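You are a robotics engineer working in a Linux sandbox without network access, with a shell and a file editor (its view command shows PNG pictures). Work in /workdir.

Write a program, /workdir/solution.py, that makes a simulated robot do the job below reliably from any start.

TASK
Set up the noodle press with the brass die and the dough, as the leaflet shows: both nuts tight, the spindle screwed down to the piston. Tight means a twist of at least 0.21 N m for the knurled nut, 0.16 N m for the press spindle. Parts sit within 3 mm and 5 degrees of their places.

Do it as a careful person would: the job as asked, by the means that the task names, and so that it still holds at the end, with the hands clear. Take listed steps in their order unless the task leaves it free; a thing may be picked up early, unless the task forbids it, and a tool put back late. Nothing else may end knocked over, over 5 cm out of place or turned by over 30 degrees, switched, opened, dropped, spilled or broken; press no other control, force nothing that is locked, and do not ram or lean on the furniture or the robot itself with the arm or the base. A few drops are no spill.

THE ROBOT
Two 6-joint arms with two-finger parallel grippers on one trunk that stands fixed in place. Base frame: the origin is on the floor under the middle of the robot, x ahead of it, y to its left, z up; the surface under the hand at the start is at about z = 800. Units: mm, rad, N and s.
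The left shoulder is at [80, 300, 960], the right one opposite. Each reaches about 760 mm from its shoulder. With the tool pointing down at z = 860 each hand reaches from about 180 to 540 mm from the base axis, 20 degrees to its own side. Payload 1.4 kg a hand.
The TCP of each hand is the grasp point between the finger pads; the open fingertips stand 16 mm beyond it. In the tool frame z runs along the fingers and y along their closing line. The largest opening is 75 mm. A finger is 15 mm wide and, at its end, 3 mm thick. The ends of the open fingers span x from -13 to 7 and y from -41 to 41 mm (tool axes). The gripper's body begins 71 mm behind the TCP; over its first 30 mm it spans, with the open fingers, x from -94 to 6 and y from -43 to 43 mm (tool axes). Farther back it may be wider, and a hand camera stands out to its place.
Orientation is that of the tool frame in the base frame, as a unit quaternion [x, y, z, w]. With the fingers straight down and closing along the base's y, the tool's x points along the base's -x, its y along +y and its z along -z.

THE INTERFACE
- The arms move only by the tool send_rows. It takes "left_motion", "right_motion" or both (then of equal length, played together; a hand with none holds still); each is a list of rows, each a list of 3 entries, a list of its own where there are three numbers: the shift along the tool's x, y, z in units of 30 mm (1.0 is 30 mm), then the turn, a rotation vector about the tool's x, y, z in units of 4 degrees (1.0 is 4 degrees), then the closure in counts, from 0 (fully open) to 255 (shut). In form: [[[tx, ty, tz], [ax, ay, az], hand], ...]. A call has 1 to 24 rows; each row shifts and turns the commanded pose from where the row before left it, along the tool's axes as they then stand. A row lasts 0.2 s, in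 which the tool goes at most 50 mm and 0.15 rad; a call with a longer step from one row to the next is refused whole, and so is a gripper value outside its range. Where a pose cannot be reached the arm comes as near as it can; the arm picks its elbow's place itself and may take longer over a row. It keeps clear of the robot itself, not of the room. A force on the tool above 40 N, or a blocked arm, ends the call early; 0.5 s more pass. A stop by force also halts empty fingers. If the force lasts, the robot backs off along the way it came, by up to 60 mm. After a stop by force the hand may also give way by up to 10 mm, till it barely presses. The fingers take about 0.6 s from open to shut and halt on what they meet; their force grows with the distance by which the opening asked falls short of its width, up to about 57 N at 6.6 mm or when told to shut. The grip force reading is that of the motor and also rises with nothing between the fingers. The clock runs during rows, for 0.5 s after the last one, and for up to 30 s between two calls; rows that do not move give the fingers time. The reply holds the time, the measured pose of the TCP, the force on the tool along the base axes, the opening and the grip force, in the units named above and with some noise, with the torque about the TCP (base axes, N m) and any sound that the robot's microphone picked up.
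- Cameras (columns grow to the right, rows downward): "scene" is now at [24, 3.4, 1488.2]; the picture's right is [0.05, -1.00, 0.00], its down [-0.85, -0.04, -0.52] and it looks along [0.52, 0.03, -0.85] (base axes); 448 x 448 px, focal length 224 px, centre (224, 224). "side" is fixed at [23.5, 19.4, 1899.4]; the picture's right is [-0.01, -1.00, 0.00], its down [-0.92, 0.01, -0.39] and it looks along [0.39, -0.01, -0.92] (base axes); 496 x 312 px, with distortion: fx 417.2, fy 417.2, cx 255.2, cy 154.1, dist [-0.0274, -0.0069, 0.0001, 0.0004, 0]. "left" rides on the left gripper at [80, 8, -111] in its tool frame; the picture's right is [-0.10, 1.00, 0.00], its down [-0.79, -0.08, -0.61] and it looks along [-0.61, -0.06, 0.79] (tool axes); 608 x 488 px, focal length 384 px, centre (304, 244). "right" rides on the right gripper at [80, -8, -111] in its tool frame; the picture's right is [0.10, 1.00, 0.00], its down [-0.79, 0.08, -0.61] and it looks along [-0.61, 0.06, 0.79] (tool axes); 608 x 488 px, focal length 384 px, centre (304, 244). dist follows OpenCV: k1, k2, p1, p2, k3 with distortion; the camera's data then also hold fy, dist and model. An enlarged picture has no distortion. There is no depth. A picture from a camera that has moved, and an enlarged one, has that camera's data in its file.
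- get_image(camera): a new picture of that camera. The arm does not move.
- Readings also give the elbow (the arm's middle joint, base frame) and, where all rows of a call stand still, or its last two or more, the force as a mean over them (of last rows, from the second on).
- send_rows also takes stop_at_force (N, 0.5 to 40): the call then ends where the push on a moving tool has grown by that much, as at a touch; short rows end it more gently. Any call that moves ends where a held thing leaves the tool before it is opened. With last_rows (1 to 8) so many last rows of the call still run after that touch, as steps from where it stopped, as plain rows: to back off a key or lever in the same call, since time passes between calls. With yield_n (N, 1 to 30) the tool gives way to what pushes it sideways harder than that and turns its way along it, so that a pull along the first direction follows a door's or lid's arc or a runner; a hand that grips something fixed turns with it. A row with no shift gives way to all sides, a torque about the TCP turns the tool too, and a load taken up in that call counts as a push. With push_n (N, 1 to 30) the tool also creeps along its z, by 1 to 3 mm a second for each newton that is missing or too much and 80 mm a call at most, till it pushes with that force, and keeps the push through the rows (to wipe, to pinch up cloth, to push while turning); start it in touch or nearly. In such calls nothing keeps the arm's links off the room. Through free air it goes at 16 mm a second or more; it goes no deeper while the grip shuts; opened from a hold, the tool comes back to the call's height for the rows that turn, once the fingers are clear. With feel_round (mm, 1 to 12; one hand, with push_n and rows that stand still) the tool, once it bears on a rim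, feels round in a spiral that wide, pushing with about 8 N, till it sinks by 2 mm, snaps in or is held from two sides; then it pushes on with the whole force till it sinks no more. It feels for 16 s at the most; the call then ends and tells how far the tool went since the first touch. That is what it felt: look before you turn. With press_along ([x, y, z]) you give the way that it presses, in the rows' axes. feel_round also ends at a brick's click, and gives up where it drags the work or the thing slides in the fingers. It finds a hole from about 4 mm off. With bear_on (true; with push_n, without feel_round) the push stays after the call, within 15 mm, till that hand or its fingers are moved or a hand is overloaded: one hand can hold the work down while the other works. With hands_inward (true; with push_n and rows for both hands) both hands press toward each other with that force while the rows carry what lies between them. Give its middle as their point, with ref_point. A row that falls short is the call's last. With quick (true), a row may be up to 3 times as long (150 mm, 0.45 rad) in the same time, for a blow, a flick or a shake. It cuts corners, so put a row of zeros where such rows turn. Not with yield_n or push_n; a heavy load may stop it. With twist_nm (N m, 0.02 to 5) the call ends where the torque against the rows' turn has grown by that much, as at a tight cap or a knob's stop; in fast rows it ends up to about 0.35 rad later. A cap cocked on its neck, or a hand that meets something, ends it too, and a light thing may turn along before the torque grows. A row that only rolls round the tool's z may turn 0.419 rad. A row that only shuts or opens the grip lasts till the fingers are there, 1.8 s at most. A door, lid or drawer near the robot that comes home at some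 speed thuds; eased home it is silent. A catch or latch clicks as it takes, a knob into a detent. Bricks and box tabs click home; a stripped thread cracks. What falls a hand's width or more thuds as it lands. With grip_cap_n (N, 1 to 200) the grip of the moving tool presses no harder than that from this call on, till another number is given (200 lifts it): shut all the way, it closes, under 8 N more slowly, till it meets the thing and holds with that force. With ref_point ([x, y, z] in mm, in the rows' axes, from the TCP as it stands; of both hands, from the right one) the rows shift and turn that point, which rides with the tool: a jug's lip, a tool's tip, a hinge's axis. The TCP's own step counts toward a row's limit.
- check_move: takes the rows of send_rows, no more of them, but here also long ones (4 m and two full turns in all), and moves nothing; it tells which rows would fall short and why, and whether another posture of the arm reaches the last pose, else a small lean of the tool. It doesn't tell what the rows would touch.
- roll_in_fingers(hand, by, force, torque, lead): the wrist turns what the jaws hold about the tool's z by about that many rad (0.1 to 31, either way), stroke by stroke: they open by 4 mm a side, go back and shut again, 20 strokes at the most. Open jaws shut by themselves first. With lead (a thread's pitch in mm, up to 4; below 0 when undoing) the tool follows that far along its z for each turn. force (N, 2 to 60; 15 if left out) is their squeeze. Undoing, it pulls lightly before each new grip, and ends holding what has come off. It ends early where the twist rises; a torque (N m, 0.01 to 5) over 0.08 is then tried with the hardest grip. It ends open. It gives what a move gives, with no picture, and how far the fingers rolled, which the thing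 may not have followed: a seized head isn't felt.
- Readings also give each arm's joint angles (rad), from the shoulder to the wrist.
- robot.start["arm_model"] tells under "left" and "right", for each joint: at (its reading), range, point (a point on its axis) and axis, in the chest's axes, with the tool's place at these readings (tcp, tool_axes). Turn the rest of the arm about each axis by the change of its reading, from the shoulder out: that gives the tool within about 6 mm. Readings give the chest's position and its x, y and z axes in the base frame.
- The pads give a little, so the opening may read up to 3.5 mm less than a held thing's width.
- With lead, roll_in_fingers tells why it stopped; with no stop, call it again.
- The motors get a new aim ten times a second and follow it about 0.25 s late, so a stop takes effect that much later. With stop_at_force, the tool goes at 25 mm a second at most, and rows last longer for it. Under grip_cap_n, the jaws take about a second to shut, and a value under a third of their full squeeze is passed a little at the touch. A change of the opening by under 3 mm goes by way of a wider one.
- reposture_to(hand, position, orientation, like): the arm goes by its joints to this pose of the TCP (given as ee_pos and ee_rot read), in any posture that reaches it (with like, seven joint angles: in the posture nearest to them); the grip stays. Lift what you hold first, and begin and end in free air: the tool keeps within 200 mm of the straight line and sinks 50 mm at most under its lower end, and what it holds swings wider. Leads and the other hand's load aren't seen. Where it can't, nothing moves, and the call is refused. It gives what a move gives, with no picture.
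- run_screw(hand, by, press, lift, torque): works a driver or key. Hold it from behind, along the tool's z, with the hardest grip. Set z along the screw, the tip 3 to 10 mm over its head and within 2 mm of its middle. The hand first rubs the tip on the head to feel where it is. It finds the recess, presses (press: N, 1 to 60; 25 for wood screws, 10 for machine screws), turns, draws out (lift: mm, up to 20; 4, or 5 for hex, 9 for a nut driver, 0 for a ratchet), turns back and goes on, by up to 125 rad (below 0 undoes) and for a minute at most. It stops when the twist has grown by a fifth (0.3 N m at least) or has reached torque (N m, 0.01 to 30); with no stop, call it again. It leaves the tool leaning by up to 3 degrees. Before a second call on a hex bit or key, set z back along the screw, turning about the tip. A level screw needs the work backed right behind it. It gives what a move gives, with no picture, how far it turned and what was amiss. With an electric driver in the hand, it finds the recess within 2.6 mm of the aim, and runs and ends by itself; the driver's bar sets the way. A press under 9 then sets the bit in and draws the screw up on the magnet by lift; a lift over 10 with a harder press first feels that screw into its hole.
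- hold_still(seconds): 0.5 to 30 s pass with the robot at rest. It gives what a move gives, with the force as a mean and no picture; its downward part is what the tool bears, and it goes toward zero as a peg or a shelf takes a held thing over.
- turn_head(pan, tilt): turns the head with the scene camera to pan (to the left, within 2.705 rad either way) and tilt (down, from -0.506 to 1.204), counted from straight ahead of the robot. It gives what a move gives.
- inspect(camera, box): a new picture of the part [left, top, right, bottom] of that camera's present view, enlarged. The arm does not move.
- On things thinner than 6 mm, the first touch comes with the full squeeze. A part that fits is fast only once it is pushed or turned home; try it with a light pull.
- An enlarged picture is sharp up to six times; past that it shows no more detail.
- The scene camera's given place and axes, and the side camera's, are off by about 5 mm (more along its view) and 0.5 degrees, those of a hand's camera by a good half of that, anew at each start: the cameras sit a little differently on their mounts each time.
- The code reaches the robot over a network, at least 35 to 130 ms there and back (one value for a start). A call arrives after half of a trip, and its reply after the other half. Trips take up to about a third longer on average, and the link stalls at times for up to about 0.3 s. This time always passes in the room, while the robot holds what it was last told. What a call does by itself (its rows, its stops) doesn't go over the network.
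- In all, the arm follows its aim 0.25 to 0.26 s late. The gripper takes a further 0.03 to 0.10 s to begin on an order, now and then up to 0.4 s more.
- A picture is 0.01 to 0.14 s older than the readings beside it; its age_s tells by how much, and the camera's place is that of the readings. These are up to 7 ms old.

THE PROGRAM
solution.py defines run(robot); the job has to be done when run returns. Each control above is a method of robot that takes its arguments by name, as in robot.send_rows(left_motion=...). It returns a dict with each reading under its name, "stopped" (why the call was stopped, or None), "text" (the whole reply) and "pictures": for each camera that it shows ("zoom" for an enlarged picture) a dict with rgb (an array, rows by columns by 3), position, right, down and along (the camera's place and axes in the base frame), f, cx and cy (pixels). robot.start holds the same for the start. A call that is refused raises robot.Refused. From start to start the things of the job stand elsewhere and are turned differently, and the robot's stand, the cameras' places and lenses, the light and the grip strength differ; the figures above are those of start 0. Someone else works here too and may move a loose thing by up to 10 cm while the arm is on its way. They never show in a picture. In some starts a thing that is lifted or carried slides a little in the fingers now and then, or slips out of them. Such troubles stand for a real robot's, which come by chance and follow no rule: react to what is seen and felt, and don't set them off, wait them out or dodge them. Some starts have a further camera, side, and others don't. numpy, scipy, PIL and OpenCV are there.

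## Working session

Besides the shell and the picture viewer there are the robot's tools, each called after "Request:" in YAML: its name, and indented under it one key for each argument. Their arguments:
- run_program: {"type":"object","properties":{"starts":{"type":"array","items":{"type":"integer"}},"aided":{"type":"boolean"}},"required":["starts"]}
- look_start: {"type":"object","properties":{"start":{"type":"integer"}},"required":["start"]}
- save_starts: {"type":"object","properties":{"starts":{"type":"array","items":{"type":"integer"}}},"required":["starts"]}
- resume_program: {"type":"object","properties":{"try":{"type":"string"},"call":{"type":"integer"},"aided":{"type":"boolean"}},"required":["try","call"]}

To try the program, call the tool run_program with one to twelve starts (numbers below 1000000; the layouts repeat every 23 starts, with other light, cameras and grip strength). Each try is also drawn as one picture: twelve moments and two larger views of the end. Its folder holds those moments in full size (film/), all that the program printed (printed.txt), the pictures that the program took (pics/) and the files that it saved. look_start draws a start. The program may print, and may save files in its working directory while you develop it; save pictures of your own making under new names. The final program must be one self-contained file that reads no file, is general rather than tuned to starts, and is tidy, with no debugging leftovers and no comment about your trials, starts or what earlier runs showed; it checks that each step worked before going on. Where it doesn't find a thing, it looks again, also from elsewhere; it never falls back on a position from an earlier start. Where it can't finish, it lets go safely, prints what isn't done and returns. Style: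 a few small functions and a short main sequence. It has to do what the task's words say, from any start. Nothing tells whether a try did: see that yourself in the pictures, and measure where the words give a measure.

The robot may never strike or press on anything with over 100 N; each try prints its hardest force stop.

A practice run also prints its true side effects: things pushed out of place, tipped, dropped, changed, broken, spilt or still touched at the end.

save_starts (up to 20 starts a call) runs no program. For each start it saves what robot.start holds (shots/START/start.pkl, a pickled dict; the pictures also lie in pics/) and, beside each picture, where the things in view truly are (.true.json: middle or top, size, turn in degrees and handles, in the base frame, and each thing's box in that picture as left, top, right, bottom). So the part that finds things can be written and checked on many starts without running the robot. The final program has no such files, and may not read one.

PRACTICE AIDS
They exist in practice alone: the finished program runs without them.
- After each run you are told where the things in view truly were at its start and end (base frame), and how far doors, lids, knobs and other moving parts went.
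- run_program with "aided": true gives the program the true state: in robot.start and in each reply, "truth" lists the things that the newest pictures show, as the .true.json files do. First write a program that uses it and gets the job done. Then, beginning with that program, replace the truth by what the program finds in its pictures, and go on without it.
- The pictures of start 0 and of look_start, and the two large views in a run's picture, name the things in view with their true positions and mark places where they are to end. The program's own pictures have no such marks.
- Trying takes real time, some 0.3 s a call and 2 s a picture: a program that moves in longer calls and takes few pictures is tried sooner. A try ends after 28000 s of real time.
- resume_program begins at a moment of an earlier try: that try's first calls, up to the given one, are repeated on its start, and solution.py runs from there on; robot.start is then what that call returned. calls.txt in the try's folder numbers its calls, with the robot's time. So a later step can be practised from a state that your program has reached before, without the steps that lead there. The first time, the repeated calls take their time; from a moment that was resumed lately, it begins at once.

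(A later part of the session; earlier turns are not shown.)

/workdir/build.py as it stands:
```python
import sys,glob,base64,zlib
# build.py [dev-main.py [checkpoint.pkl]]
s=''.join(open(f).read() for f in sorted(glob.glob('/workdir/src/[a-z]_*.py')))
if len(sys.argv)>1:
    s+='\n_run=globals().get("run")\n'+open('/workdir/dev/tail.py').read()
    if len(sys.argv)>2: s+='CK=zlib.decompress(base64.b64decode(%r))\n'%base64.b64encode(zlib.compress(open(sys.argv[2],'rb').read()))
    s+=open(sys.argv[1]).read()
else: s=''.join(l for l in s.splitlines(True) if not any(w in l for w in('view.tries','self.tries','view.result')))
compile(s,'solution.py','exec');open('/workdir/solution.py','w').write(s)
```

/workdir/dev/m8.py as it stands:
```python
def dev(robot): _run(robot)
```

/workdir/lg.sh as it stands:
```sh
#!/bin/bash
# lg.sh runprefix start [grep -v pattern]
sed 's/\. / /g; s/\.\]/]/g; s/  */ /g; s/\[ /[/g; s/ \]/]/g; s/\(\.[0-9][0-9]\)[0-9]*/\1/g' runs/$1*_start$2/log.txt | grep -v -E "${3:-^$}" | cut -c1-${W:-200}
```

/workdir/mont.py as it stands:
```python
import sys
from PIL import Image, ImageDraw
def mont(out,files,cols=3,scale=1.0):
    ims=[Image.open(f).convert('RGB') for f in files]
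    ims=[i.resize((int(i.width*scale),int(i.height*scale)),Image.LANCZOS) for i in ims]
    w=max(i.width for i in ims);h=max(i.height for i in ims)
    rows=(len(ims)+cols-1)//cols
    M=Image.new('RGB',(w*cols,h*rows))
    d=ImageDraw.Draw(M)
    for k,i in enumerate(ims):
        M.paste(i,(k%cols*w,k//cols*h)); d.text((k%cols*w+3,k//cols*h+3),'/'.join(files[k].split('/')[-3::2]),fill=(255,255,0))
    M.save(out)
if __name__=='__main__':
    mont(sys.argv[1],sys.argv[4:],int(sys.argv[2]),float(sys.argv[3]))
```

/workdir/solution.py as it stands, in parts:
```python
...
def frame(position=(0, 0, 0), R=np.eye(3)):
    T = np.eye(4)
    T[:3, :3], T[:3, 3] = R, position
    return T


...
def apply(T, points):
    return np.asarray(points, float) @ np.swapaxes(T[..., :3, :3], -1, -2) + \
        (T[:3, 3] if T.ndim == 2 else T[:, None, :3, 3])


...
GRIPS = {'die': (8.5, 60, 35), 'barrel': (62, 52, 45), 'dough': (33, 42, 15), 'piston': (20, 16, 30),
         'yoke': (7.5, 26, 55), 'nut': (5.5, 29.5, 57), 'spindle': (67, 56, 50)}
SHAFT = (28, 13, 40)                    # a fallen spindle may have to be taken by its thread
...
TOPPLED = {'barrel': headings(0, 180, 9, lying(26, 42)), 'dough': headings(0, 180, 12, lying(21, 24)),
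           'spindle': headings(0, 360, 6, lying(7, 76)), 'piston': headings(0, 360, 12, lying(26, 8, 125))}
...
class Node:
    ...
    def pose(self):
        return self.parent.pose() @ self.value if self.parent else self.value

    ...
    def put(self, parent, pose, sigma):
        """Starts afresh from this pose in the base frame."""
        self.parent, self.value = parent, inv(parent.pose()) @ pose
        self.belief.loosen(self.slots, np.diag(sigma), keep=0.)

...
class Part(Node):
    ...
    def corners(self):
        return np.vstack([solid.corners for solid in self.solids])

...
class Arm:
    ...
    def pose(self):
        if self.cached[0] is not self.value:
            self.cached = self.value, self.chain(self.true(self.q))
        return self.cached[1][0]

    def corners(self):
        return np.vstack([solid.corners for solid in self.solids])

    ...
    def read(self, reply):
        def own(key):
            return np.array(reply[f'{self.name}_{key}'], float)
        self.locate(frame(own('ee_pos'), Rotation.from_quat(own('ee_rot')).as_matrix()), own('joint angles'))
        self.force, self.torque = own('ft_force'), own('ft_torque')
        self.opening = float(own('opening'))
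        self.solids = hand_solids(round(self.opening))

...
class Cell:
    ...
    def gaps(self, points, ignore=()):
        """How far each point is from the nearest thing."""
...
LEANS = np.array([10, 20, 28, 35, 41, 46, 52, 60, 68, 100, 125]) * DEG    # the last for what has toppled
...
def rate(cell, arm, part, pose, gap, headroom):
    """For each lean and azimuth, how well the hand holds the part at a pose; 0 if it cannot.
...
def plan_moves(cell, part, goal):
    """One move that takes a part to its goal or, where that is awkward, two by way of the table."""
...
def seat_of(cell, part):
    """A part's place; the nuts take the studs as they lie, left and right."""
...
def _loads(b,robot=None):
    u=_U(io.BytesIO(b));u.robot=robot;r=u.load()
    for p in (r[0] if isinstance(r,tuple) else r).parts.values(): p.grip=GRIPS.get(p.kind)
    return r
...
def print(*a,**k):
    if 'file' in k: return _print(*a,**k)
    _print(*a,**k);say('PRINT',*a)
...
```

```bash
cd /workdir; W=170 ./lg.sh 028 72 | grep -E "DROPPED|TRUTH|GOT|PLAN|PRINT|ASIDE|SURVEY|GAVE|Error|FAIL"; echo; W=170 ./lg.sh 028 80 | grep -E "DROPPED|TRUTH|GOT|PLAN|PRINT|ASIDE|SURVEY|GAVE|Error|FAIL"; ls runs/028_start72 | head -50; cat dev/tail.py
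```

```text
 19 #21 SURVEY 43s stand 66 [410 -61] leaflet 66 [716 101] block 56 [477 -290] spindle 67 [478 -290] yoke 69 [328 -410] die 83 [282 36] board 59 [407 258] piston 69 [455 
 19 #21 PLAN piston 0.97 left 28 
 90 #42 GOT piston 28
 90 #42 FAIL the left hand cannot reach
 92 #43 ASIDE piston
 108 #61 SURVEY 6s piston 73 [414 122] unknown []
 108 #61 PLAN piston 0.97 left 28 
 135 #75 GOT piston 28
 135 #75 FAIL the left hand cannot reach
 138 #76 ASIDE piston
 155 #94 SURVEY 7s piston 73 [414 124] unknown []
 155 #94 PLAN piston 0.97 left 28 
 182 #108 GOT piston 28
 182 #108 FAIL the left hand cannot reach
 185 #109 ASIDE piston
 202 #127 SURVEY 5s piston 71 [415 123] unknown []
 202 #127 PLAN piston 0.97 left 28 
 227 #141 GOT piston 28
 227 #141 FAIL the left hand cannot reach
 230 #142 ASIDE piston
 246 #160 SURVEY 7s piston 72 [415 122] unknown []
 246 #160 PLAN piston 0.97 left 28 
 274 #174 GOT piston 28
 274 #174 ASIDE piston
 292 #192 SURVEY 6s piston 75 [415 123] unknown []
 292 #192 PLAN spindle 0.84 right 35 
 334 #216 GOT spindle 39
 342 #219 DROPPED spindle [360 80 799.31]
 353 #225 TRUTH ('indle', [363.0, 88.0], -64.0, 88, 798.0)
 353 #234 SURVEY 24s spindle 34 [659 393] spindle 50 [322 71] piston 75 [431 134] unknown []
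 353 #234 PLAN spindle 0.11 left 68 
 413 #252 GOT spindle 71
 422 #255 DROPPED spindle [580 0 799.51]
 433 #261 TRUTH ('indle', [563.0, 23.0], -86.0, 88, 798.0)
 433 #270 SURVEY 24s spindle 35 [661 394] spindle 55 [508 18] unknown []
 433 #270 PLAN spindle 
 433 #270 PRINT trouble: no hand can take the spindle
 433 #279 SURVEY 4s unknown []
 433 #279 PLAN spindle 
 433 #279 PRINT trouble: no hand can take the spindle
 433 #288 SURVEY 4s unknown []
 433 #288 PLAN spindle 
 433 #288 PRINT trouble: no hand can take the spindle
 433 #297 SURVEY 4s unknown []
 433 #297 PLAN spindle 
 433 #297 PRINT trouble: no hand can take the spindle
 433 #306 SURVEY 4s unknown []
 433 #306 PLAN spindle 
 433 #306 PRINT trouble: no hand can take the spindle
 433 #315 SURVEY 4s unknown []
 433 #315 PLAN spindle 
 433 #315 PRINT trouble: no hand can take the spindle
 433 #315 GAVE UP

 18 #20 SURVEY 51s stand 73 [465 -67] leaflet 62 [688 5] block 66 [556 -268] spindle 68 [556 -268] yoke 67 [311 -337] die 84 [225 23] board 57 [410 215] piston 73 [329 -4
 18 #20 PLAN piston 0.97 right 28 
 94 #41 GOT piston 28
 94 #41 FAIL the right hand cannot reach
 96 #42 ASIDE piston
 114 #60 SURVEY 6s piston 74 [298 -62] unknown []
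 114 #60 PLAN piston 0.97 right 28 
 139 #74 GOT piston 28
 139 #74 FAIL the right hand cannot reach
 142 #75 ASIDE piston
 159 #93 SURVEY 6s piston 70 [298 -63] unknown []
 159 #93 PLAN piston 0.97 right 28 
 185 #107 GOT piston 28
 185 #107 FAIL the right hand cannot reach
 188 #108 ASIDE piston
 206 #126 SURVEY 6s piston 75 [298 -61] unknown []
 206 #126 PLAN piston 0.97 right 28 
 231 #140 GOT piston 28
 231 #140 FAIL the right hand cannot reach
 234 #141 ASIDE piston
 251 #159 SURVEY 5s piston 71 [298 -63] unknown []
 251 #159 PLAN piston 0.97 right 28 
 278 #175 GOT piston 28
 278 #175 ASIDE piston
 296 #193 SURVEY 6s piston 71 [299 -64] unknown []
 296 #193 PLAN spindle 0.79 right 41 
 327 #209 GOT spindle 43
 336 #212 DROPPED spindle [540 80 799.73]
 348 #219 TRUTH ('indle', [534.0, 79.0], -96.0, 88, 798.0)
 348 #228 SURVEY 25s spindle 36 [663 350] spindle 62 [578 79] unknown []
 348 #228 PLAN spindle 
 348 #228 PRINT trouble: no hand can take the spindle
 348 #237 SURVEY 4s unknown []
 348 #237 PLAN spindle 
 348 #237 PRINT trouble: no hand can take the spindle
 348 #246 SURVEY 4s unknown []
 348 #246 PLAN spindle 
 348 #246 PRINT trouble: no hand can take the spindle
 348 #255 SURVEY 4s unknown []
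 348 #255 PLAN spindle 
 348 #255 PRINT trouble: no hand can take the spindle
 348 #264 SURVEY 4s unknown []
 348 #264 PLAN spindle 
 348 #264 PRINT trouble: no hand can take the spindle
 348 #273 SURVEY 4s unknown []
 348 #273 PLAN spindle 
 348 #273 PRINT trouble: no hand can take the spindle
 348 #273 GAVE UP
calls.txt
f000.jpg
f001.jpg
f002.jpg
f003.jpg
f004.jpg
f005.jpg
f006.jpg
f007.jpg
f008.jpg
f009.jpg
f010.jpg
f011.jpg
f012.jpg
f013.jpg
f014.jpg
f015.jpg
f016.jpg
f017.jpg
f018.jpg
f019.jpg
f020.jpg
f021.jpg
f022.jpg
f023.jpg
f024.jpg
f025.jpg
f026.jpg
f027.jpg
f028.jpg
f029.jpg
f030.jpg
f031.jpg
f032.jpg
f033.jpg
f034.jpg
f035.jpg
f036.jpg
f037.jpg
f038.jpg
f039.jpg
f040.jpg
f041.jpg
f042.jpg
f043.jpg
f044.jpg
f045.jpg
film
film.png
joints.txt


# ================================================================ DEV
_print=print
import pickle,sys,types,time,base64,zlib,io,traceback
np.set_printoptions(precision=2,suppress=True,linewidth=170)
_LOG=[];_TXT=open('log.txt','w');_N=[0];_ST={}
def say(*a):
    print('%5.0f #%d'%(_ST.get('t',0),_N[0]),*a,file=_TXT,flush=True)
class Spy:
    def __init__(s,r): s._r=r; s.start=r.start; s.Refused=r.Refused
    def __getattr__(s,n):
        f=getattr(s._r,n)
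        def g(**k):
            r=f(**k);_N[0]+=1;_ST['t']=r.get('time_s',_ST.get('t',0));_ST['reply']=r
            if 'push_n' in k or 'twist_nm' in k: _ST['felt']=[l for l in r['text'].split('\n') if not l.startswith(('left_','right_','time_s','chest','head'))]
            if r.get('truth'): _ST['truth']=r['truth']
            if r.get('pictures'): _ST['pic']=list(r['pictures'].values())[0]
            if r.get('stopped'): say('STOP',r['stopped'][:70])
            if 'heard' in r or 'sound' in r: say('SOUND',r.get('heard'),r.get('sound'))
            elif any(w in r.get('text','') for w in ('thud','click','crack')): say('TEXT',[l for l in r['text'].split('\n') if any(w in l for w in ('thud','click','crack'))])
            return r
        return g
class _P(pickle.Pickler):
    def persistent_id(s,o):
        if isinstance(o,Spy): return 'robot'
        if isinstance(o,(type,types.FunctionType)) and globals().get(o.__name__) is o and o.__module__==Spy.__module__: return o.__name__
class _U(pickle.Unpickler):
    def persistent_load(s,i): return s.robot if i=='robot' else globals()[i]
    def find_class(s,m,n):
        if n=='_make': return _make
        return super().find_class(m,n)
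def _make(c): return object.__new__(c)
def _reduce(s,o):
    if isinstance(o,(Cell,Belief,Node,Arm,Solid)): return _make,(type(o),),o.__dict__
    return NotImplemented
_P.reducer_override=_reduce
def _dumps(o):
    sys.modules.setdefault(_make.__module__,types.ModuleType(_make.__module__))._make=_make
    b=io.BytesIO();p=_P(b);pid=p.persistent_id;p.dump(o);return b.getvalue()
_P.persistent_id=lambda s,o,f=_P.persistent_id: None if o is _make else f(s,o)
def _loads(b,robot=None):
    u=_U(io.BytesIO(b));u.robot=robot;r=u.load()
    for p in (r[0] if isinstance(r,tuple) else r).parts.values(): p.grip=GRIPS.get(p.kind)
    return r
def checkpoint(cell,tag):
    cell.lenses={k:dict(f=v['f'],rgb=np.zeros(v['rgb'].shape[:2]+(0,))) for k,v in cell.lenses.items()}
    open(f'ck_{tag}.pkl','wb').write(_dumps((cell,_N[0])));say('CHECKPOINT',tag)
def _draw(v,text,flip):
    im=np.ascontiguousarray(v.rgb[...,::-1])
    if hasattr(v,'last'):
        for u,w in zip(v.last[0].pixel,v.last[1]): cv2.circle(im,tuple(int(x) for x in u*8),6,(0,255,255) if w>.3 else (0,0,255),-1,cv2.LINE_AA,3)
    if flip: im=np.ascontiguousarray(im[::-1,::-1])
    cv2.putText(im,text,(3,14),0,.5,(255,0,255),1,cv2.LINE_AA);return im
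def _last(v):
    v.wide=False
    if v.tries:
        v.last=min(v.tries[-2:],key=lambda t:abs(t[1].mean()-v.result[0]));v.wide=len(v.tries)>1 and v.last is v.tries[-1]
    v.tries=[]
_match=Cell.match
def _m(self,view,parts,*A,**K):
    if _ST.get('quiet'): q=_match(self,view,parts,*A,**K);view.tries=[];return q
    rel=lambda:[apply(inv(view.camera.pose()),p.pose()[:3,3]) for p in parts]
    state=_dumps(self) if _ST.get('keep') else None
    a=rel();q=_match(self,view,parts,*A,**K);_last(view);b=rel();names='+'.join(p.name for p in parts)
    cam=getattr(view.camera.parent,'name','scene');k=len(_LOG)
    say('  fit',k,cam[0],'f%d'%view.f,parts[0].name+'+'*(len(parts)>1),'q %.2f own %.2f'%view.result[:2],'z %.1f'%(norm(view.last[2]) if hasattr(view,'last') else -1)+'W'*view.wide,*[np.round(y-x,1) for x,y in zip(a[:2],b)],*view.result[3:])
    cv2.imwrite('f%03d.jpg'%k,_draw(view,f'{k} {parts[0].name} {q:.2f}',cam!='scene'))
    _LOG.append(1)
    if state: pickle.dump(dict(state=state,pic=dict(rgb=view.rgb,f=view.f,cx=view.centre[0]+.5,cy=view.centre[1]+.5),cam=cam,parts=[p.name for p in parts]),open('s%03d.pkl'%k,'wb'))
    return q
Cell.match=_m
_line=Arm.line_up
def _s(self,tool,point,tol):
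    n=_N[0];a=self.offset(tool,point)[0];_line(self,tool,point,tol)
    say('  line_up',_N[0]-n,a.round(1),'->',self.offset(tool,point)[0].round(1))
Arm.line_up=_s
_lower=lower
def lower(arm,tool,*a):
    n=_N[0];_lower(arm,tool,*a);say('  lower',_N[0]-n,(apply(arm.pose(),TIP)-apply(tool,TIP)).round(1))
NAMES={'leaflet':'leaflet','press stand':'stand','round noodle die':'die','flat noodle die':'spare die','press barrel':'barrel','rice dough roll':'dough','press piston':'piston','press yoke':'yoke','knurled nut':'nut','press spindle':'spindle','spindle block':'block','dough board':'board'}
def from_truth(cell):
    cell.view()
    for t in {(t['name'],t['name']=='knurled nut' and tuple(t['centre'])):t for t in cell.robot.start.get('truth',[])+_ST['truth']}.values():
        n=NAMES.get(t['name'])
        if not n: continue
        cell.footing.append(t['centre'][:2])
        if n=='nut' and cell.parts[n].known: n='second nut'
        cell.parts[n].put(cell.table,frame((*t['centre'][:2],t['foot_top_z'][0]))@turned(t['yaw']*DEG),spread(4,0 if t['foot_top_z'][0]<802 else .7,2*(n=='spindle'),2 if n in('stand','yoke','spindle','block','board') else 0))
def run(robot):
    try: dev(Spy(robot))
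    except Exception: say(traceback.format_exc());print('EXC')

_send=Arm.send
def _sd(self,aims,**k):
    r=_send(self,aims,**k)
    with open('joints.txt','a') as f: print(_N[0],self.side,*self.solve(self.aim,self.q)[0][0].round(4),*self.q.round(4),*self.force,*self.torque,file=f)
    return r
Arm.send=_sd
_grip=Arm.grip
def _g(self,o,*a,**k):
    _grip(self,o,*a,**k);say('  grip',o,'->',self.opening,_ST['reply'][self.name+'_gripper_force'],'F',self.force)
Arm.grip=_g
def truth(cell,*names):
    if 'truth' not in _ST: return
    cell.view();say('TRUTH',*[(t['name'][-5:],t['centre'][:2],t.get('yaw'),t.get('tilt'),t.get('foot_top_z')[0]) for t in _ST.get('truth',[]) if NAMES.get(t['name']) in names])

def print(*a,**k):
    if 'file' in k: return _print(*a,**k)
    _print(*a,**k);say('PRINT',*a)
def wrap(name,before=None,after=None):
    f=globals()[name]
    def g(*a,**k):
        if before: before(*a,**k)
        r=f(*a,**k)
        if after: after(r,*a,**k)
        return r
    globals()[name]=g
def _off(cell,part):
    s=seat_of(cell,part);return (inv(s.pose(0))@part.pose())[:3,3].round(1),'tilt %.1f'%(tilt(part.pose())/DEG)
wrap('swing',after=lambda r,arm,poses,**k:'twist_nm' in k and say('  swing',len(poses),'did',round(r[1]/DEG),'M %.2f'%arm.torque[2],'STOP' if r[0] else ''))
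wrap('strain',after=lambda r,arm,*a:say('STRAIN %.2f after %.0f'%(r[0],r[1]/DEG),arm.opening))
wrap('plan_strokes',after=lambda r,*a:say('STROKES',r[0].name,np.array(r[1:])/DEG))
wrap('plan_moves',after=lambda r,cell,part,goal:say('PLAN',part.name,*['%.2f %s %d'%(m.merit,m.arm.name,round(180-tilt(m.hold)/DEG)) for m in r if m.merit],r[0].goal[:3,3].round() if len(r)>1 else ''))
wrap('in_place',after=lambda r,cell,part:part.parent is cell.parts['stand'] and say('PLACE',part.name,r,*_off(cell,part)))
wrap('install',before=lambda cell,part:checkpoint(cell,'%s_%d'%(part.name.replace(' ','_'),_N[0])),after=lambda r,cell,part:(say('DONE',part.name,*_off(cell,part)),truth(cell,part.kind)))
wrap('hover',after=lambda r,cell,arm,part,seat:(say('HOVER',*_off(cell,part)),truth(cell,part.kind) if part.kind in THREADS else 0))
_rise=Arm.rise
def _r(s,h,*a,**k):
    z=s.pose()[2,3];r=_rise(s,h,*a,**k)
    if k.get('free') is False: say('  rise %.1f did %.1f'%(h,s.pose()[2,3]-z),s.force)
    return r
Arm.rise=_r
wrap('note_on_thread',before=lambda part,seat,level,angle:say('  level %.2f'%level))
wrap('put_aside',before=lambda cell,arm:say('ASIDE',arm.held.name))
wrap('look_around',before=lambda cell,part:say('LOOK AROUND',part.name))
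_survey=survey;_mosaic=Cell.mosaic;_search=search
def _mo(self):
    v=_mosaic(self);pic=lambda v:dict(rgb=v.rgb,f=v.f,cx=v.centre[0]+.5,cy=v.centre[1]+.5);k=_ST['mo']=_ST.get('mo',-1)+1
    cv2.imwrite('mosaic%d.jpg'%k,v.rgb[...,::-1])
    if not k: pickle.dump(dict(state=_dumps(self),pic=pic(v),wide=pic(self.view())),open('mosaic.pkl','wb'))
    return v
Cell.mosaic=_mo
def search(cell,view,part,rests):
    r=_search(cell,view,part,rests);_ST.setdefault('found',[]).append('%s %d %s'%(part.name,r[0]*100,r[1][:2,3].round().astype(int)));return r
def survey(cell):
    _ST['quiet']=1;_ST['found']=[];t=time.process_time()
    try: _survey(cell)
    finally: _ST['quiet']=0;say('SURVEY %.0fs'%(time.process_time()-t),*_ST['found'],'unknown',[p.name for p in cell.parts.values() if not p.known])
```

View /workdir/runs/028_start72/film.png

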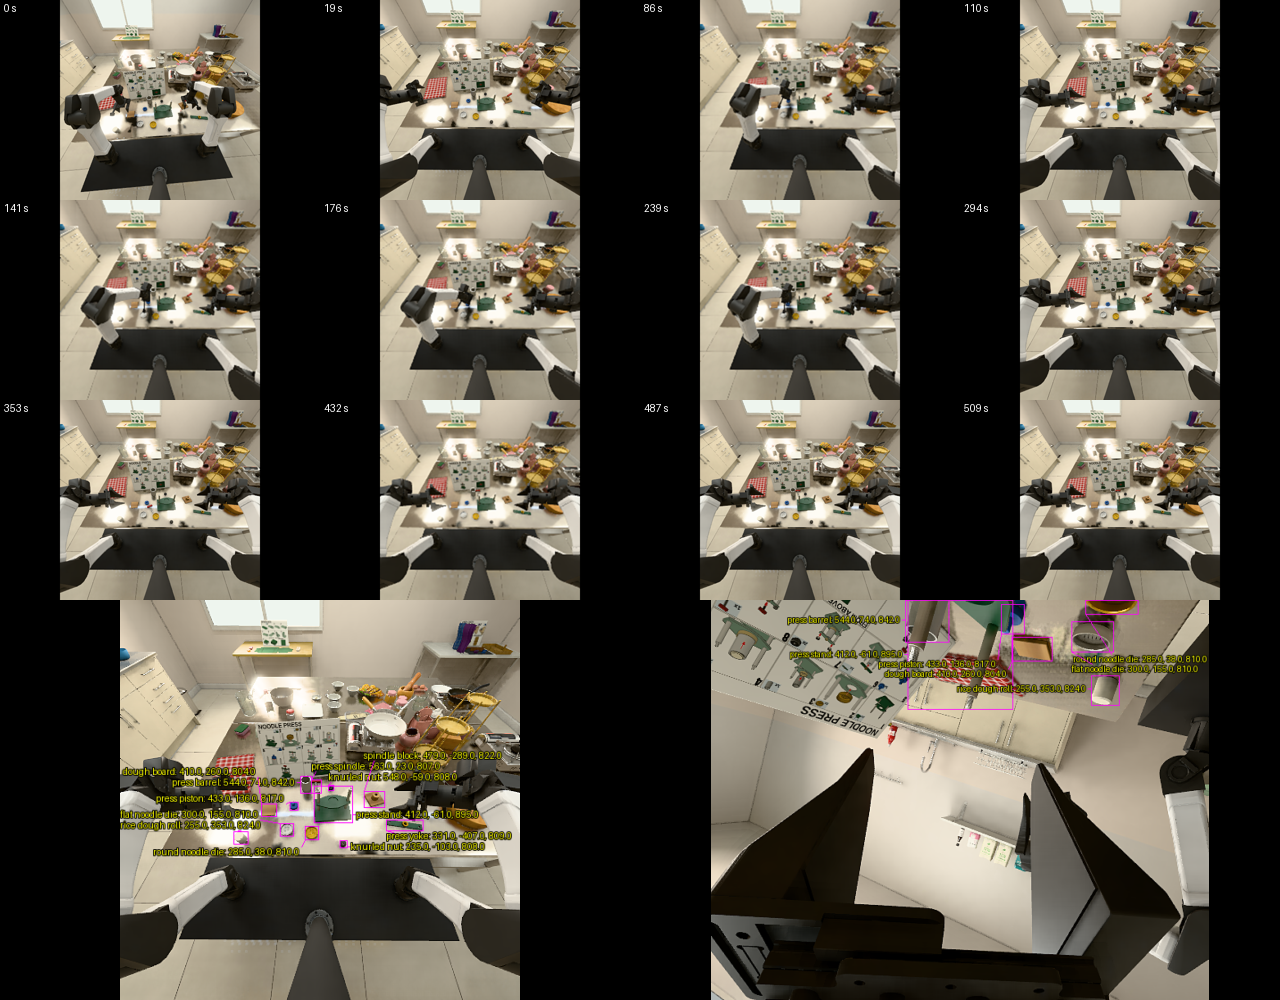

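```bash
cd /workdir; ls runs/028_start72 | grep -v '^f[0-9]'; ls runs/028_start80 | grep -v '^f[0-9]'; python3 mont.py v/a.png 1 0.5 runs/028_start72/mosaic7.jpg runs/028_start80/mosaic6.jpg; cat dev/sim.py | head -80; ls dev
```

```text
calls.txt
film
film.png
joints.txt
log.txt
mosaic.pkl
mosaic0.jpg
mosaic1.jpg
mosaic10.jpg
mosaic11.jpg
mosaic12.jpg
mosaic2.jpg
mosaic3.jpg
mosaic4.jpg
mosaic5.jpg
mosaic6.jpg
mosaic7.jpg
mosaic8.jpg
mosaic9.jpg
pics
printed.txt
solution.py
calls.txt
film
film.png
joints.txt
log.txt
mosaic.pkl
mosaic0.jpg
mosaic1.jpg
mosaic10.jpg
mosaic11.jpg
mosaic2.jpg
mosaic3.jpg
mosaic4.jpg
mosaic5.jpg
mosaic6.jpg
mosaic7.jpg
mosaic8.jpg
mosaic9.jpg
pics
printed.txt
solution.py
"offline smoke test: a kinematic fake robot with blank pictures"
import sys,os,pickle,json,numpy as np
from scipy.spatial.transform import Rotation as Rot
os.makedirs('/tmp/simrun',exist_ok=True);os.chdir('/tmp/simrun')
G={'__name__':'solution'};exec(compile(open('/workdir/solution.py').read(),'/workdir/solution.py','exec'),G)
class R:
    class Refused(Exception): pass
    def __init__(s,n):
        s.start=pickle.load(open(f'/workdir/shots/{n}/start.pkl','rb'));s.start.pop('truth',0);s.st={k:v for k,v in s.start.items() if k not in('pictures','arm_model','text')}
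        th={}
        for f in ('scene','left','right','side'):
            p=f'/workdir/shots/{n}/pics/000_{f}.true.json'
            if os.path.exists(p):
                for t in json.load(open(p))['things']: th[t['name'],tuple(t['centre'])]=t
        s.truth=list(th.values());s.T={h:G['frame'](s.st[h+'_ee_pos'],Rot.from_quat(s.st[h+'_ee_rot']).as_matrix()) for h in('left','right')}
        s.M={h:np.linalg.inv(s.T[h])@G['camera_pose'](s.start['pictures'][h]) for h in s.T}
    def rep(s):
        for h,T in s.T.items(): s.st[h+'_ee_pos']=T[:3,3];s.st[h+'_ee_rot']=Rot.from_matrix(T[:3,:3]).as_quat()
        return dict(s.st,text='')
    def send_rows(s,**k):
        for h in s.T:
            for t,a,c in k.get(h+'_motion',[]):
                assert np.linalg.norm(t)*30<=50 and np.linalg.norm(a)*4*np.pi/180<=.15
                s.T[h]=s.T[h]@G['frame'](np.array(t)*30,G['rot'](np.radians(a)*4));s.st[h+'_opening']=75*(1-c/255) if c<255 else send_hook(s,h);s.st['time_s']+=.2
        s.st['time_s']+=.5;s.st['stopped']=None
        for h in s.T: s.st[h+'_ft_torque']=[0,0,1.]
        if 'twist_nm' in k and TIGHT and TIGHT[-1][1].level(TIGHT[-1][0])<TIGHT[-1][1].rest and not CELL[-1].busy.held: s.st['stopped']='twist'
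        r=s.rep();s.st['stopped']=None;return r
    def turn_head(s,**k): return s.rep()
    def hold_still(s,**k): return s.rep()
    def reposture_to(s,hand,position,orientation,like=None): s.T[hand]=G['frame'](position,Rot.from_quat(orientation).as_matrix());return s.rep()
    def pic(s,c):
        p=dict(s.start['pictures'][c]);p['rgb']=p['rgb']*0+100
        if c in s.T:
            T=s.T[c]@s.M[c];p.update(position=T[:3,3],right=T[:3,0],down=T[:3,1],along=T[:3,2])
        return p
    def get_image(s,camera): return dict(s.rep(),pictures={camera:s.pic(camera)},truth=s.truth)
    def inspect(s,camera,box): return dict(pictures={'zoom':s.pic(camera)},truth=s.truth)
_loc=G['Arm'].locate;G['Arm'].locate=lambda s,r,j=None:_loc(s,r);G['FRICTION']*=.02
def _fit(v,*a,**k): v.result=(.6,.6,0);return .6
G['fit']=_fit
_grip=G['Arm'].grip;_init=G['Cell'].__init__;CELL=[]
def init(s,r): _init(s,r);CELL.append(s)
G['Cell'].__init__=init
def send_hook(rb,h):
    c=CELL[-1];arm=c.arms[h=='right'];p=min((p for p in c.known() if p.kind in G['GRIPS']),key=lambda p:np.linalg.norm(G['apply'](p.pose(),G['GRIPS'][p.kind][0]*G['UP'])-G['apply'](arm.pose(),G['TIP'])))
    return G['GRIPS'][p.kind][1]-1
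TIGHT=[];_t=G['tighten']
def tg(c,p,s): TIGHT.append((p,s));_t(c,p,s);TIGHT.clear()
G['tighten']=tg
def loc(cell,view,part):
    if not cell.parts['stand'].known:
        G['from_truth'](cell)
        for t in G['_ST']['truth']:
            if 'dough roll' in t['name'] and t['tilt']>45: cell.parts['dough'].put(cell.table,G['frame']((*t['centre'][:2],800))@G['turned'](t['yaw']%180*G['DEG'])@G['lying'](21,24),np.zeros(6))
    return part.known
G['locate']=loc
_st=G['swing']
def sw(arm,poses,**k):
    r=_st(arm,poses,**k)
    return r
G['swing']=sw
_rs=G['Arm'].rise;G['Arm'].rise=lambda s,h,*a,**k:_rs(s,2 if h==G['PULL'] else h,*a,**k)
G['run'](R(int(sys.argv[1])));print(open('log.txt').read()[-int(sys.argv[2]) if len(sys.argv)>2 else -3000:])
base0.py
c1.py
c2.py
c3.py
c4.py
c5.py
c6.py
c7.py
c8.py
c9.py
d1.py
d10.py
d2.py
d3.py
d4.py
d5.py
d6.py
d7.py
d8.py
d9.py
e1.py
e2.py
e3.py
e4.py
e5.py
e6.py
ed.py
j1.py
j2.py
j3.py
j4.py
jj.sh
kin0.py
lib.py
m1.py
m10.py
m11.py
m12.py
m13.py
m14.py
m2.py
m3.py
m4.py
m5.py
m6.py
m7.py
m8.py
m9.py
p1.py
p2.py
p3.py
p4.py
p5.py
sim.py
t1.py
t2.py
t3.py
t4.py
t5.py
tail.py
vis0.py
```

View /workdir/v/a.png

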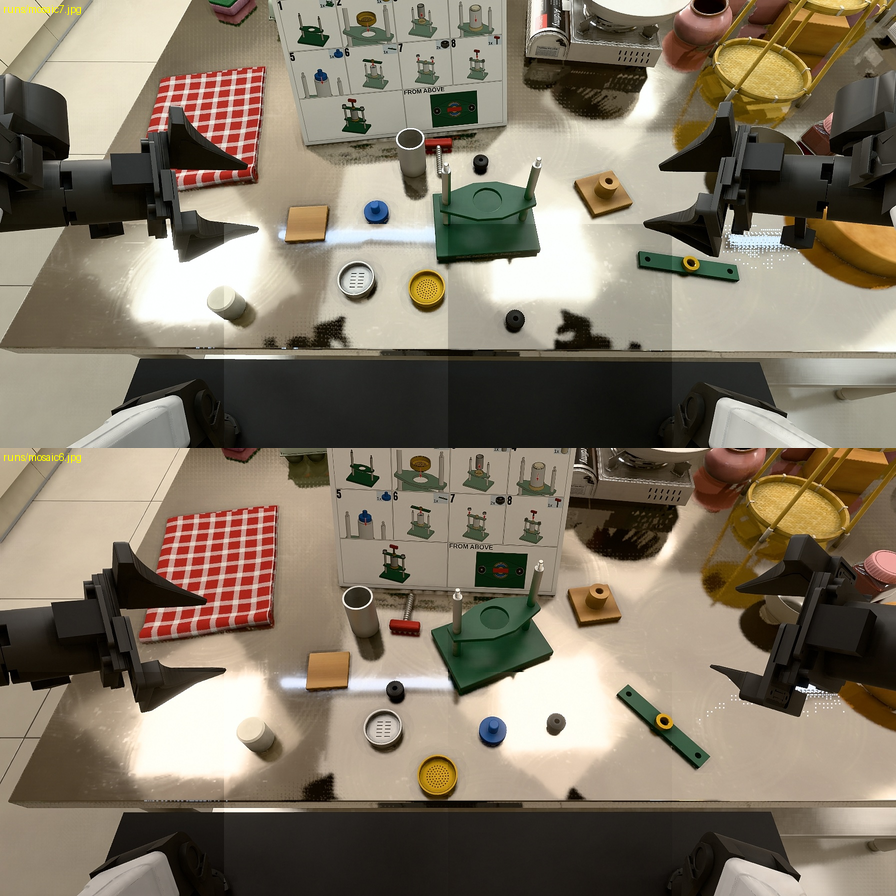

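```bash
cd /workdir; python3 build.py dev/m8.py >/dev/null; cat > dev/q1.py <<'E'
import sys,os,glob,numpy as np
os.makedirs('/tmp/q',exist_ok=True);os.chdir('/tmp/q')
G={'__name__':'solution'};exec(compile(open('/workdir/solution.py').read(),'/workdir/solution.py','exec'),G);globals().update({k:v for k,v in G.items() if not k.startswith('__')})
rng=np.random.default_rng(0)
for st in sys.argv[2:]:
    name=sys.argv[1]
    ck=sorted(glob.glob(f'/workdir/runs/024_start{st}/ck_{name}_*.pkl'))[0]
    cell=_loads(open(ck,'rb').read())[0]
    p=cell.parts[name];S=cell.parts['stand'].pose()[:3,3];P=p.pose()[:3,3].copy();print(st,'stand',S.round(),'part',P.round())
    res=[]
    for k in range(14):
        for _ in range(100):
            xy=(P+(S-P)*rng.uniform(0,1.1))[:2]+rng.normal(0,45,2)
            T=frame((*xy,cell.table.pose()[2,3]))@TOPPLED[name][rng.integers(len(TOPPLED[name]))]
            if cell.gaps(apply(T,p.corners()),[p]).min()>1: break
        p.put(cell.table,T,np.zeros(6));gap=cell.gaps(apply(T,p.corners()),[p]).min()
        seat=seat_of(cell,p);mv=plan_moves(cell,p,seat.pose(seat.release))
        p.grip=SHAFT if name=='spindle' else p.grip
        m=np.array([rate(cell,a,p,p.pose(),30,40) for a in cell.arms])*(LEANS<2)[:,None];p.grip=GRIPS[name]
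        print('  ',xy.round(),'way',np.round(T[:2,2],1),'gap %.0f'%gap,'moves',[round(float(x.merit),2) for x in mv],'rescue %.2f'%m.max(),flush=True)
E
time python3 dev/q1.py spindle 72 80 79
```

```text
72 stand [409. -67. 802.] part [ 473. -295.  814.]
   [ 545. -157.] way [-0.7 -0.7] gap 43 moves [0.0] rescue 0.00
   [ 446. -199.] way [-1.  0.] gap 18 moves [0.0] rescue 0.00
   [ 395. -249.] way [-0.5 -0.9] gap 8 moves [0.0] rescue 0.00
   [ 474. -218.] way [-0.9  0.4] gap 10 moves [0.0] rescue 0.00
   [ 507. -226.] way [-0.7 -0.7] gap 18 moves [0.0] rescue 0.00
   [ 358. -196.] way [ 0.6 -0.8] gap 16 moves [0.13] rescue 0.00
   [ 463. -208.] way [1.  0.3] gap 20 moves [0.15, 0.34] rescue 0.67
   [ 564. -191.] way [ 0.4 -0.9] gap 52 moves [0.11, 0.34] rescue 0.09
   [ 388. -219.] way [1.  0.1] gap 34 moves [0.16, 0.34] rescue 0.66
   [ 549. -232.] way [ 0.5 -0.9] gap 25 moves [0.24, 0.34] rescue 0.10
   [ 337. -165.] way [ 1. -0.] gap 5 moves [0.0] rescue 0.13
   [ 512. -170.] way [-0.9  0.5] gap 41 moves [0.0] rescue 0.00
   [ 514. -174.] way [-0.4  0.9] gap 28 moves [0.08, 0.34] rescue 0.09
   [ 426. -237.] way [-0.7 -0.7] gap 3 moves [0.0] rescue 0.00
80 stand [462. -72. 800.] part [ 552. -272.  812.]
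   [ 485. -213.] way [ 1.  -0.2] gap 21 moves [0.0] rescue 0.00
   [ 486. -215.] way [0.7 0.7] gap 6 moves [0.0] rescue 0.16
   [ 506. -203.] way [0.7 0.7] gap 11 moves [0.0] rescue 0.02
   [ 624. -320.] way [-0.9 -0.5] gap 6 moves [0.0] rescue 0.00
   [ 496. -214.] way [-0.1  1. ] gap 7 moves [0.01, 0.23] rescue 0.00
   [ 502. -192.] way [0.3 1. ] gap 13 moves [0.07, 0.23] rescue 0.00
   [ 412. -250.] way [1.  0.2] gap 49 moves [0.29, 0.27] rescue 0.67
   [ 485. -325.] way [-0.9  0.5] gap 13 moves [0.0] rescue 0.00
   [ 522. -176.] way [-0.4 -0.9] gap 2 moves [0.0] rescue 0.00
   [ 535. -182.] way [0.5 0.9] gap 8 moves [0.0] rescue 0.00
   [ 460. -260.] way [0.4 0.9] gap 23 moves [0.21, 0.27] rescue 0.05
   [ 464. -203.] way [0.3 1. ] gap 8 moves [0.06, 0.23] rescue 0.06
   [ 452. -216.] way [ 0.8 -0.6] gap 19 moves [0.09, 0.27] rescue 0.00
   [ 531. -174.] way [0.8 0.6] gap 4 moves [0.0] rescue 0.00
79 stand [553.  -6. 800.] part [ 607. -194.  812.]
   [ 692. -158.] way [0. 1.] gap 20 moves [0.0] rescue 0.00
   [ 536. -168.] way [0.9 0.5] gap 11 moves [0.1, 0.15] rescue 0.64
   [ 521. -117.] way [0.4 0.9] gap 2 moves [0.09, 0.15] rescue 0.00
   [ 547. -126.] way [-1.  -0.1] gap 2 moves [0.0] rescue 0.00
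   [ 629. -120.] way [-0.7 -0.7] gap 4 moves [0.0] rescue 0.00
   [ 676. -190.] way [-0.7  0.7] gap 6 moves [0.0] rescue 0.00
   [452. -74.] way [-0.6  0.8] gap 19 moves [0.2] rescue 0.02
   [ 541. -160.] way [ 1. -0.] gap 18 moves [0.2, 0.21] rescue 0.63
   [ 542. -190.] way [1.  0.1] gap 16 moves [0.22, 0.21] rescue 0.67
   [ 455. -212.] way [-1.   0.3] gap 40 moves [0.0] rescue 0.00
   [ 604. -274.] way [0.5 0.9] gap 21 moves [0.09, 0.15] rescue 0.00
   [ 556. -164.] way [ 1.  -0.1] gap 6 moves [0.16, 0.21] rescue 0.57
   [646. -97.] way [-1.  -0.1] gap 9 moves [0.0] rescue 0.00
   [ 612. -118.] way [1.  0.1] gap 3 moves [0.0] rescue 0.00
real	4m50.814s
user	4m53.972s
sys	0m0.113s
```

```bash
cd /workdir; grep -H -E "trouble|not done" runs/0[12]*/printed.txt | grep -v -E "^runs/02[5-8]" | cut -c1-140; ls -d runs/0[12]* | wc -l; grep -l "DONE spindle" runs/*/log.txt | wc -l
```

```text
runs/022_start23/printed.txt:trouble: the die is not where it was
runs/022_start23/printed.txt:trouble: the die does not go in
runs/022_start23/printed.txt:trouble: the die does not go in
runs/022_start23/printed.txt:trouble: the die is not seated
runs/022_start23/printed.txt:trouble: the left hand was stopped on its way
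runs/022_start23/printed.txt:trouble: the dough slipped out
runs/022_start23/printed.txt:trouble: the spindle or the stand is not where it was
runs/022_start23/printed.txt:trouble: the grip on the spindle missed
runs/022_start23/printed.txt:trouble: the spindle is not where it was
runs/022_start23/printed.txt:trouble: the grip on the spindle missed
runs/022_start23/printed.txt:trouble: the spindle is not where it was
runs/022_start23/printed.txt:trouble: the spindle is not where it was
runs/022_start23/printed.txt:not done: spindle
runs/022_start25/printed.txt:trouble: the grip on the die missed
runs/022_start25/printed.txt:trouble: the grip on the spindle missed
runs/022_start25/printed.txt:trouble: the grip on the spindle missed
runs/022_start25/printed.txt:trouble: no hand can bring the spindle
runs/022_start25/printed.txt:trouble: no hand can bring the spindle
runs/022_start25/printed.txt:trouble: no hand can bring the spindle
runs/022_start25/printed.txt:trouble: no hand can bring the spindle
runs/022_start25/printed.txt:not done: spindle
runs/022_start27/printed.txt:trouble: the die is not seated
runs/022_start27/printed.txt:trouble: the die is not seated
runs/022_start27/printed.txt:trouble: the yoke is not seated
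runs/022_start28/printed.txt:trouble: the barrel is not where it was
runs/022_start28/printed.txt:trouble: the barrel is not seated
runs/022_start28/printed.txt:trouble: the grip on the spindle missed
runs/022_start28/printed.txt:trouble: no hand can bring the spindle
runs/022_start28/printed.txt:trouble: no hand can bring the spindle
runs/022_start28/printed.txt:trouble: no hand can bring the spindle
runs/022_start28/printed.txt:trouble: no hand can bring the spindle
runs/022_start28/printed.txt:trouble: no hand can bring the spindle
runs/022_start28/printed.txt:not done: spindle
runs/022_start30/printed.txt:trouble: the die does not go in
runs/022_start30/printed.txt:trouble: no hand can bring the die
runs/022_start30/printed.txt:trouble: no hand can bring the die
runs/022_start30/printed.txt:trouble: no hand can bring the die
runs/022_start30/printed.txt:trouble: no hand can bring the die
runs/022_start30/printed.txt:trouble: no hand can bring the die
runs/022_start30/printed.txt:not done: die, barrel, dough, piston, yoke, nut, second nut, spindle
runs/022_start32/printed.txt:trouble: the piston is not seated
runs/022_start33/printed.txt:trouble: the right hand cannot reach
runs/022_start34/printed.txt:trouble: it found no way there; nothing moved
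runs/022_start34/printed.txt:trouble: it found no way there; nothing moved
runs/022_start34/printed.txt:trouble: it found no way there; nothing moved
runs/022_start34/printed.txt:trouble: it found no way there; nothing moved
runs/022_start34/printed.txt:trouble: it found no way there; nothing moved
runs/022_start34/printed.txt:trouble: it found no way there; nothing moved
runs/022_start34/printed.txt:trouble: it found no way there; nothing moved
runs/022_start34/printed.txt:trouble: it found no way there; nothing moved
runs/022_start34/printed.txt:trouble: it found no way there; nothing moved
runs/022_start34/printed.txt:trouble: it found no way there; nothing moved
runs/022_start34/printed.txt:trouble: it found no way there; nothing moved
runs/022_start34/printed.txt:trouble: it found no way there; nothing moved
runs/022_start34/printed.txt:not done: dough, piston, yoke, nut, second nut, spindle
runs/022_start34/printed.txt:trouble: it found no way there; nothing moved
runs/022_start34/printed.txt:trouble: it found no way there; nothing moved
runs/022_start34/printed.txt:trouble: it found no way there; nothing moved
runs/022_start34/printed.txt:trouble: it found no way there; nothing moved
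runs/022_start34/printed.txt:trouble: it found no way there; nothing moved
runs/022_start34/printed.txt:trouble: it found no way there; nothing moved
runs/022_start34/printed.txt:trouble: it found no way there; nothing moved
runs/022_start34/printed.txt:trouble: it found no way there; nothing moved
runs/022_start34/printed.txt:trouble: it found no way there; nothing moved
runs/022_start34/printed.txt:trouble: it found no way there; nothing moved
runs/022_start34/printed.txt:trouble: it found no way there; nothing moved
runs/022_start34/printed.txt:trouble: it found no way there; nothing moved
runs/022_start36/printed.txt:trouble: the barrel does not go in
runs/022_start36/printed.txt:trouble: the spindle or the stand is not where it was
runs/022_start36/printed.txt:trouble: no hand can bring the spindle
runs/022_start36/printed.txt:trouble: no hand can bring the spindle
runs/022_start36/printed.txt:trouble: no hand can bring the spindle
runs/022_start36/printed.txt:trouble: no hand can bring the spindle
runs/022_start36/printed.txt:trouble: no hand can bring the spindle
runs/022_start36/printed.txt:not done: spindle
runs/023_start49/printed.txt:trouble: the spindle does not take on its thread
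runs/023_start49/printed.txt:trouble: the grip on the spindle missed
runs/023_start49/printed.txt:trouble: the grip on the spindle missed
runs/023_start49/printed.txt:trouble: no hand can bring the spindle
runs/023_start49/printed.txt:trouble: no hand can bring the spindle
runs/023_start49/printed.txt:trouble: no hand can bring the spindle
runs/023_start49/printed.txt:not done: spindle
runs/023_start52/printed.txt:trouble: the dough is not where it was
runs/023_start52/printed.txt:trouble: the dough is not where it was
runs/023_start54/printed.txt:trouble: the right hand finds no free way
runs/023_start60/printed.txt:trouble: the yoke is not where it was
runs/023_start60/printed.txt:trouble: the left hand cannot reach
runs/023_start61/printed.txt:trouble: the barrel is not where it was
runs/023_start65/printed.txt:trouble: the right hand finds no free way
runs/023_start65/printed.txt:trouble: no hand can bring the spindle
runs/023_start65/printed.txt:trouble: no hand can bring the spindle
runs/023_start65/printed.txt:trouble: no hand can bring the spindle
runs/023_start65/printed.txt:trouble: no hand can bring the spindle
runs/023_start65/printed.txt:trouble: no hand can bring the spindle
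runs/023_start65/printed.txt:trouble: no hand can bring the spindle
runs/023_start65/printed.txt:not done: spindle
runs/024_start69/printed.txt:trouble: the die slipped out
runs/024_start69/printed.txt:trouble: something is in the way of the right hand
runs/024_start69/printed.txt:trouble: something is in the way of the right hand
runs/024_start69/printed.txt:trouble: the right hand cannot reach
runs/024_start69/printed.txt:trouble: the spindle slipped out
runs/024_start73/printed.txt:trouble: the yoke does not go in
runs/024_start74/printed.txt:trouble: the die does not go in
runs/024_start74/printed.txt:trouble: something is in the way of the left hand
runs/024_start75/printed.txt:trouble: the die is not where it was
runs/024_start76/printed.txt:trouble: the dough is not where it was
runs/024_start76/printed.txt:trouble: something is in the way of the right hand
runs/024_start76/printed.txt:trouble: the spindle does not go down tight
runs/024_start76/printed.txt:trouble: the grip on the spindle missed
runs/024_start78/printed.txt:trouble: the piston is not where it was
runs/024_start79/printed.txt:trouble: the die is not where it was
runs/024_start79/printed.txt:trouble: the spindle slipped out
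runs/024_start79/printed.txt:trouble: something is in the way of the left hand
runs/024_start79/printed.txt:trouble: something is in the way of the left hand
runs/024_start82/printed.txt:trouble: something is in the way of the right hand
runs/024_start88/printed.txt:trouble: the right hand finds no free way
runs/024_start89/printed.txt:trouble: the spindle is not where it was
runs/024_start89/printed.txt:trouble: the spindle is not where it was
65
25
```

```bash
cd /workdir; grep -H -B6 -A1 -E "slipped out" runs/0[12]*/log.txt | grep -v -E "^runs/02[5-8]" | cut -c1-190 | head -150
```

```text
runs/022_start23/log.txt-  950 #453   grip 40.5 -> 40.9 56.1 F [-2.3 -1.   1.2]
runs/022_start23/log.txt-  951 #454   grip 0 -> 41.1 15.5 F [-2.  -0.9  1.6]
runs/022_start23/log.txt-  953 #456   fit 149 l f383 dough q 0.71 own 0.71 z 0.9 [-0.6 -0.8 -0.1]
runs/022_start23/log.txt-  957 #457 STOP stopped in row 12 (left hand): the held thing left the tool; the comma
runs/022_start23/log.txt-  957 #457 SOUND thud None
runs/022_start23/log.txt-  958 #458 PRINT trouble: the left hand was stopped on its way
runs/022_start23/log.txt:  960 #459 PRINT trouble: the dough slipped out
runs/022_start23/log.txt-  960 #459 CHECKPOINT dough_459
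--
runs/024_start69/log.txt-   81 #31   fit 5 l f383 die q 0.41 own 0.41 z 1.0 [-0.6  0.7  0.6]
runs/024_start69/log.txt-   83 #32   grip 64 -> 63.7 0.0 F [-1.4 -0.5  0.6]
runs/024_start69/log.txt-   84 #33   grip 0 -> 58.9 32.6 F [0.  0.8 3.2]
runs/024_start69/log.txt-   86 #35   fit 6 l f383 die q 0.41 own 0.41 z 0.6 [0.3 0.  0. ]
runs/024_start69/log.txt-   92 #36 STOP stopped in row 11 (left hand): the held thing left the tool; the comma
runs/024_start69/log.txt-   92 #36 SOUND thud None
runs/024_start69/log.txt:   93 #37 PRINT trouble: the die slipped out
runs/024_start69/log.txt-   94 #38   grip 30.0 -> 30.2 0.1 F [ 0.  -0.1 -0.5]
--
runs/024_start69/log.txt- 1762 #915   fit 256 r f383 spindle q 0.40 own 0.40 z 0.8 [ 1.  -0.2  0.5] [-2.2 -1.8 -1.2]
runs/024_start69/log.txt- 1765 #916   lower 1 [-0.5  1.5 -1.8]
runs/024_start69/log.txt- 1765 #917   fit 257 r f383 spindle q 0.32 own 0.32 z 3.0 [ 1.3 -2.3 -1.2] [-3.1 -2.8 -2.1 -1.2 -1.2]
runs/024_start69/log.txt- 1767 #918   grip 60 -> 60.3 0.1 F [-2.4 -0.6 -0.6]
runs/024_start69/log.txt- 1768 #919   grip 0 -> 56.8 44.0 F [-1.1 -0.7  0.3]
runs/024_start69/log.txt- 1771 #920 STOP stopped in row 9 (right hand): the held thing left the tool; the comma
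runs/024_start69/log.txt: 1772 #921 PRINT trouble: the spindle slipped out
runs/024_start69/log.txt- 1773 #922   grip 30.1 -> 30.0 0.0 F [ 0.6  0.5 -0.9]
--
runs/024_start79/log.txt- 1292 #675   fit 209 r f383 spindle q 0.33 own 0.33 z 0.9 [ 0.5 -0.7  0.7] [-17.6]
runs/024_start79/log.txt- 1295 #676   lower 1 [0.1 0.  2.2]
runs/024_start79/log.txt- 1295 #677   fit 210 r f383 spindle q 0.50 own 0.50 z 2.3 [-0.3 -1.9  0.4] [ -0.1 -21.6  -0.4  -0.4   7.4]
runs/024_start79/log.txt- 1297 #678   grip 60 -> 59.6 0.1 F [-1.8 -1.1  0.8]
runs/024_start79/log.txt- 1298 #679   grip 0 -> 55.4 55.0 F [-2.1 -0.4  1.3]
runs/024_start79/log.txt- 1301 #680 STOP stopped in row 9 (right hand): the held thing left the tool; the comma
runs/024_start79/log.txt: 1302 #681 PRINT trouble: the spindle slipped out
runs/024_start79/log.txt- 1305 #683   grip 30.0 -> 29.9 0.1 F [-0.3 -0.1 -0.9]
```

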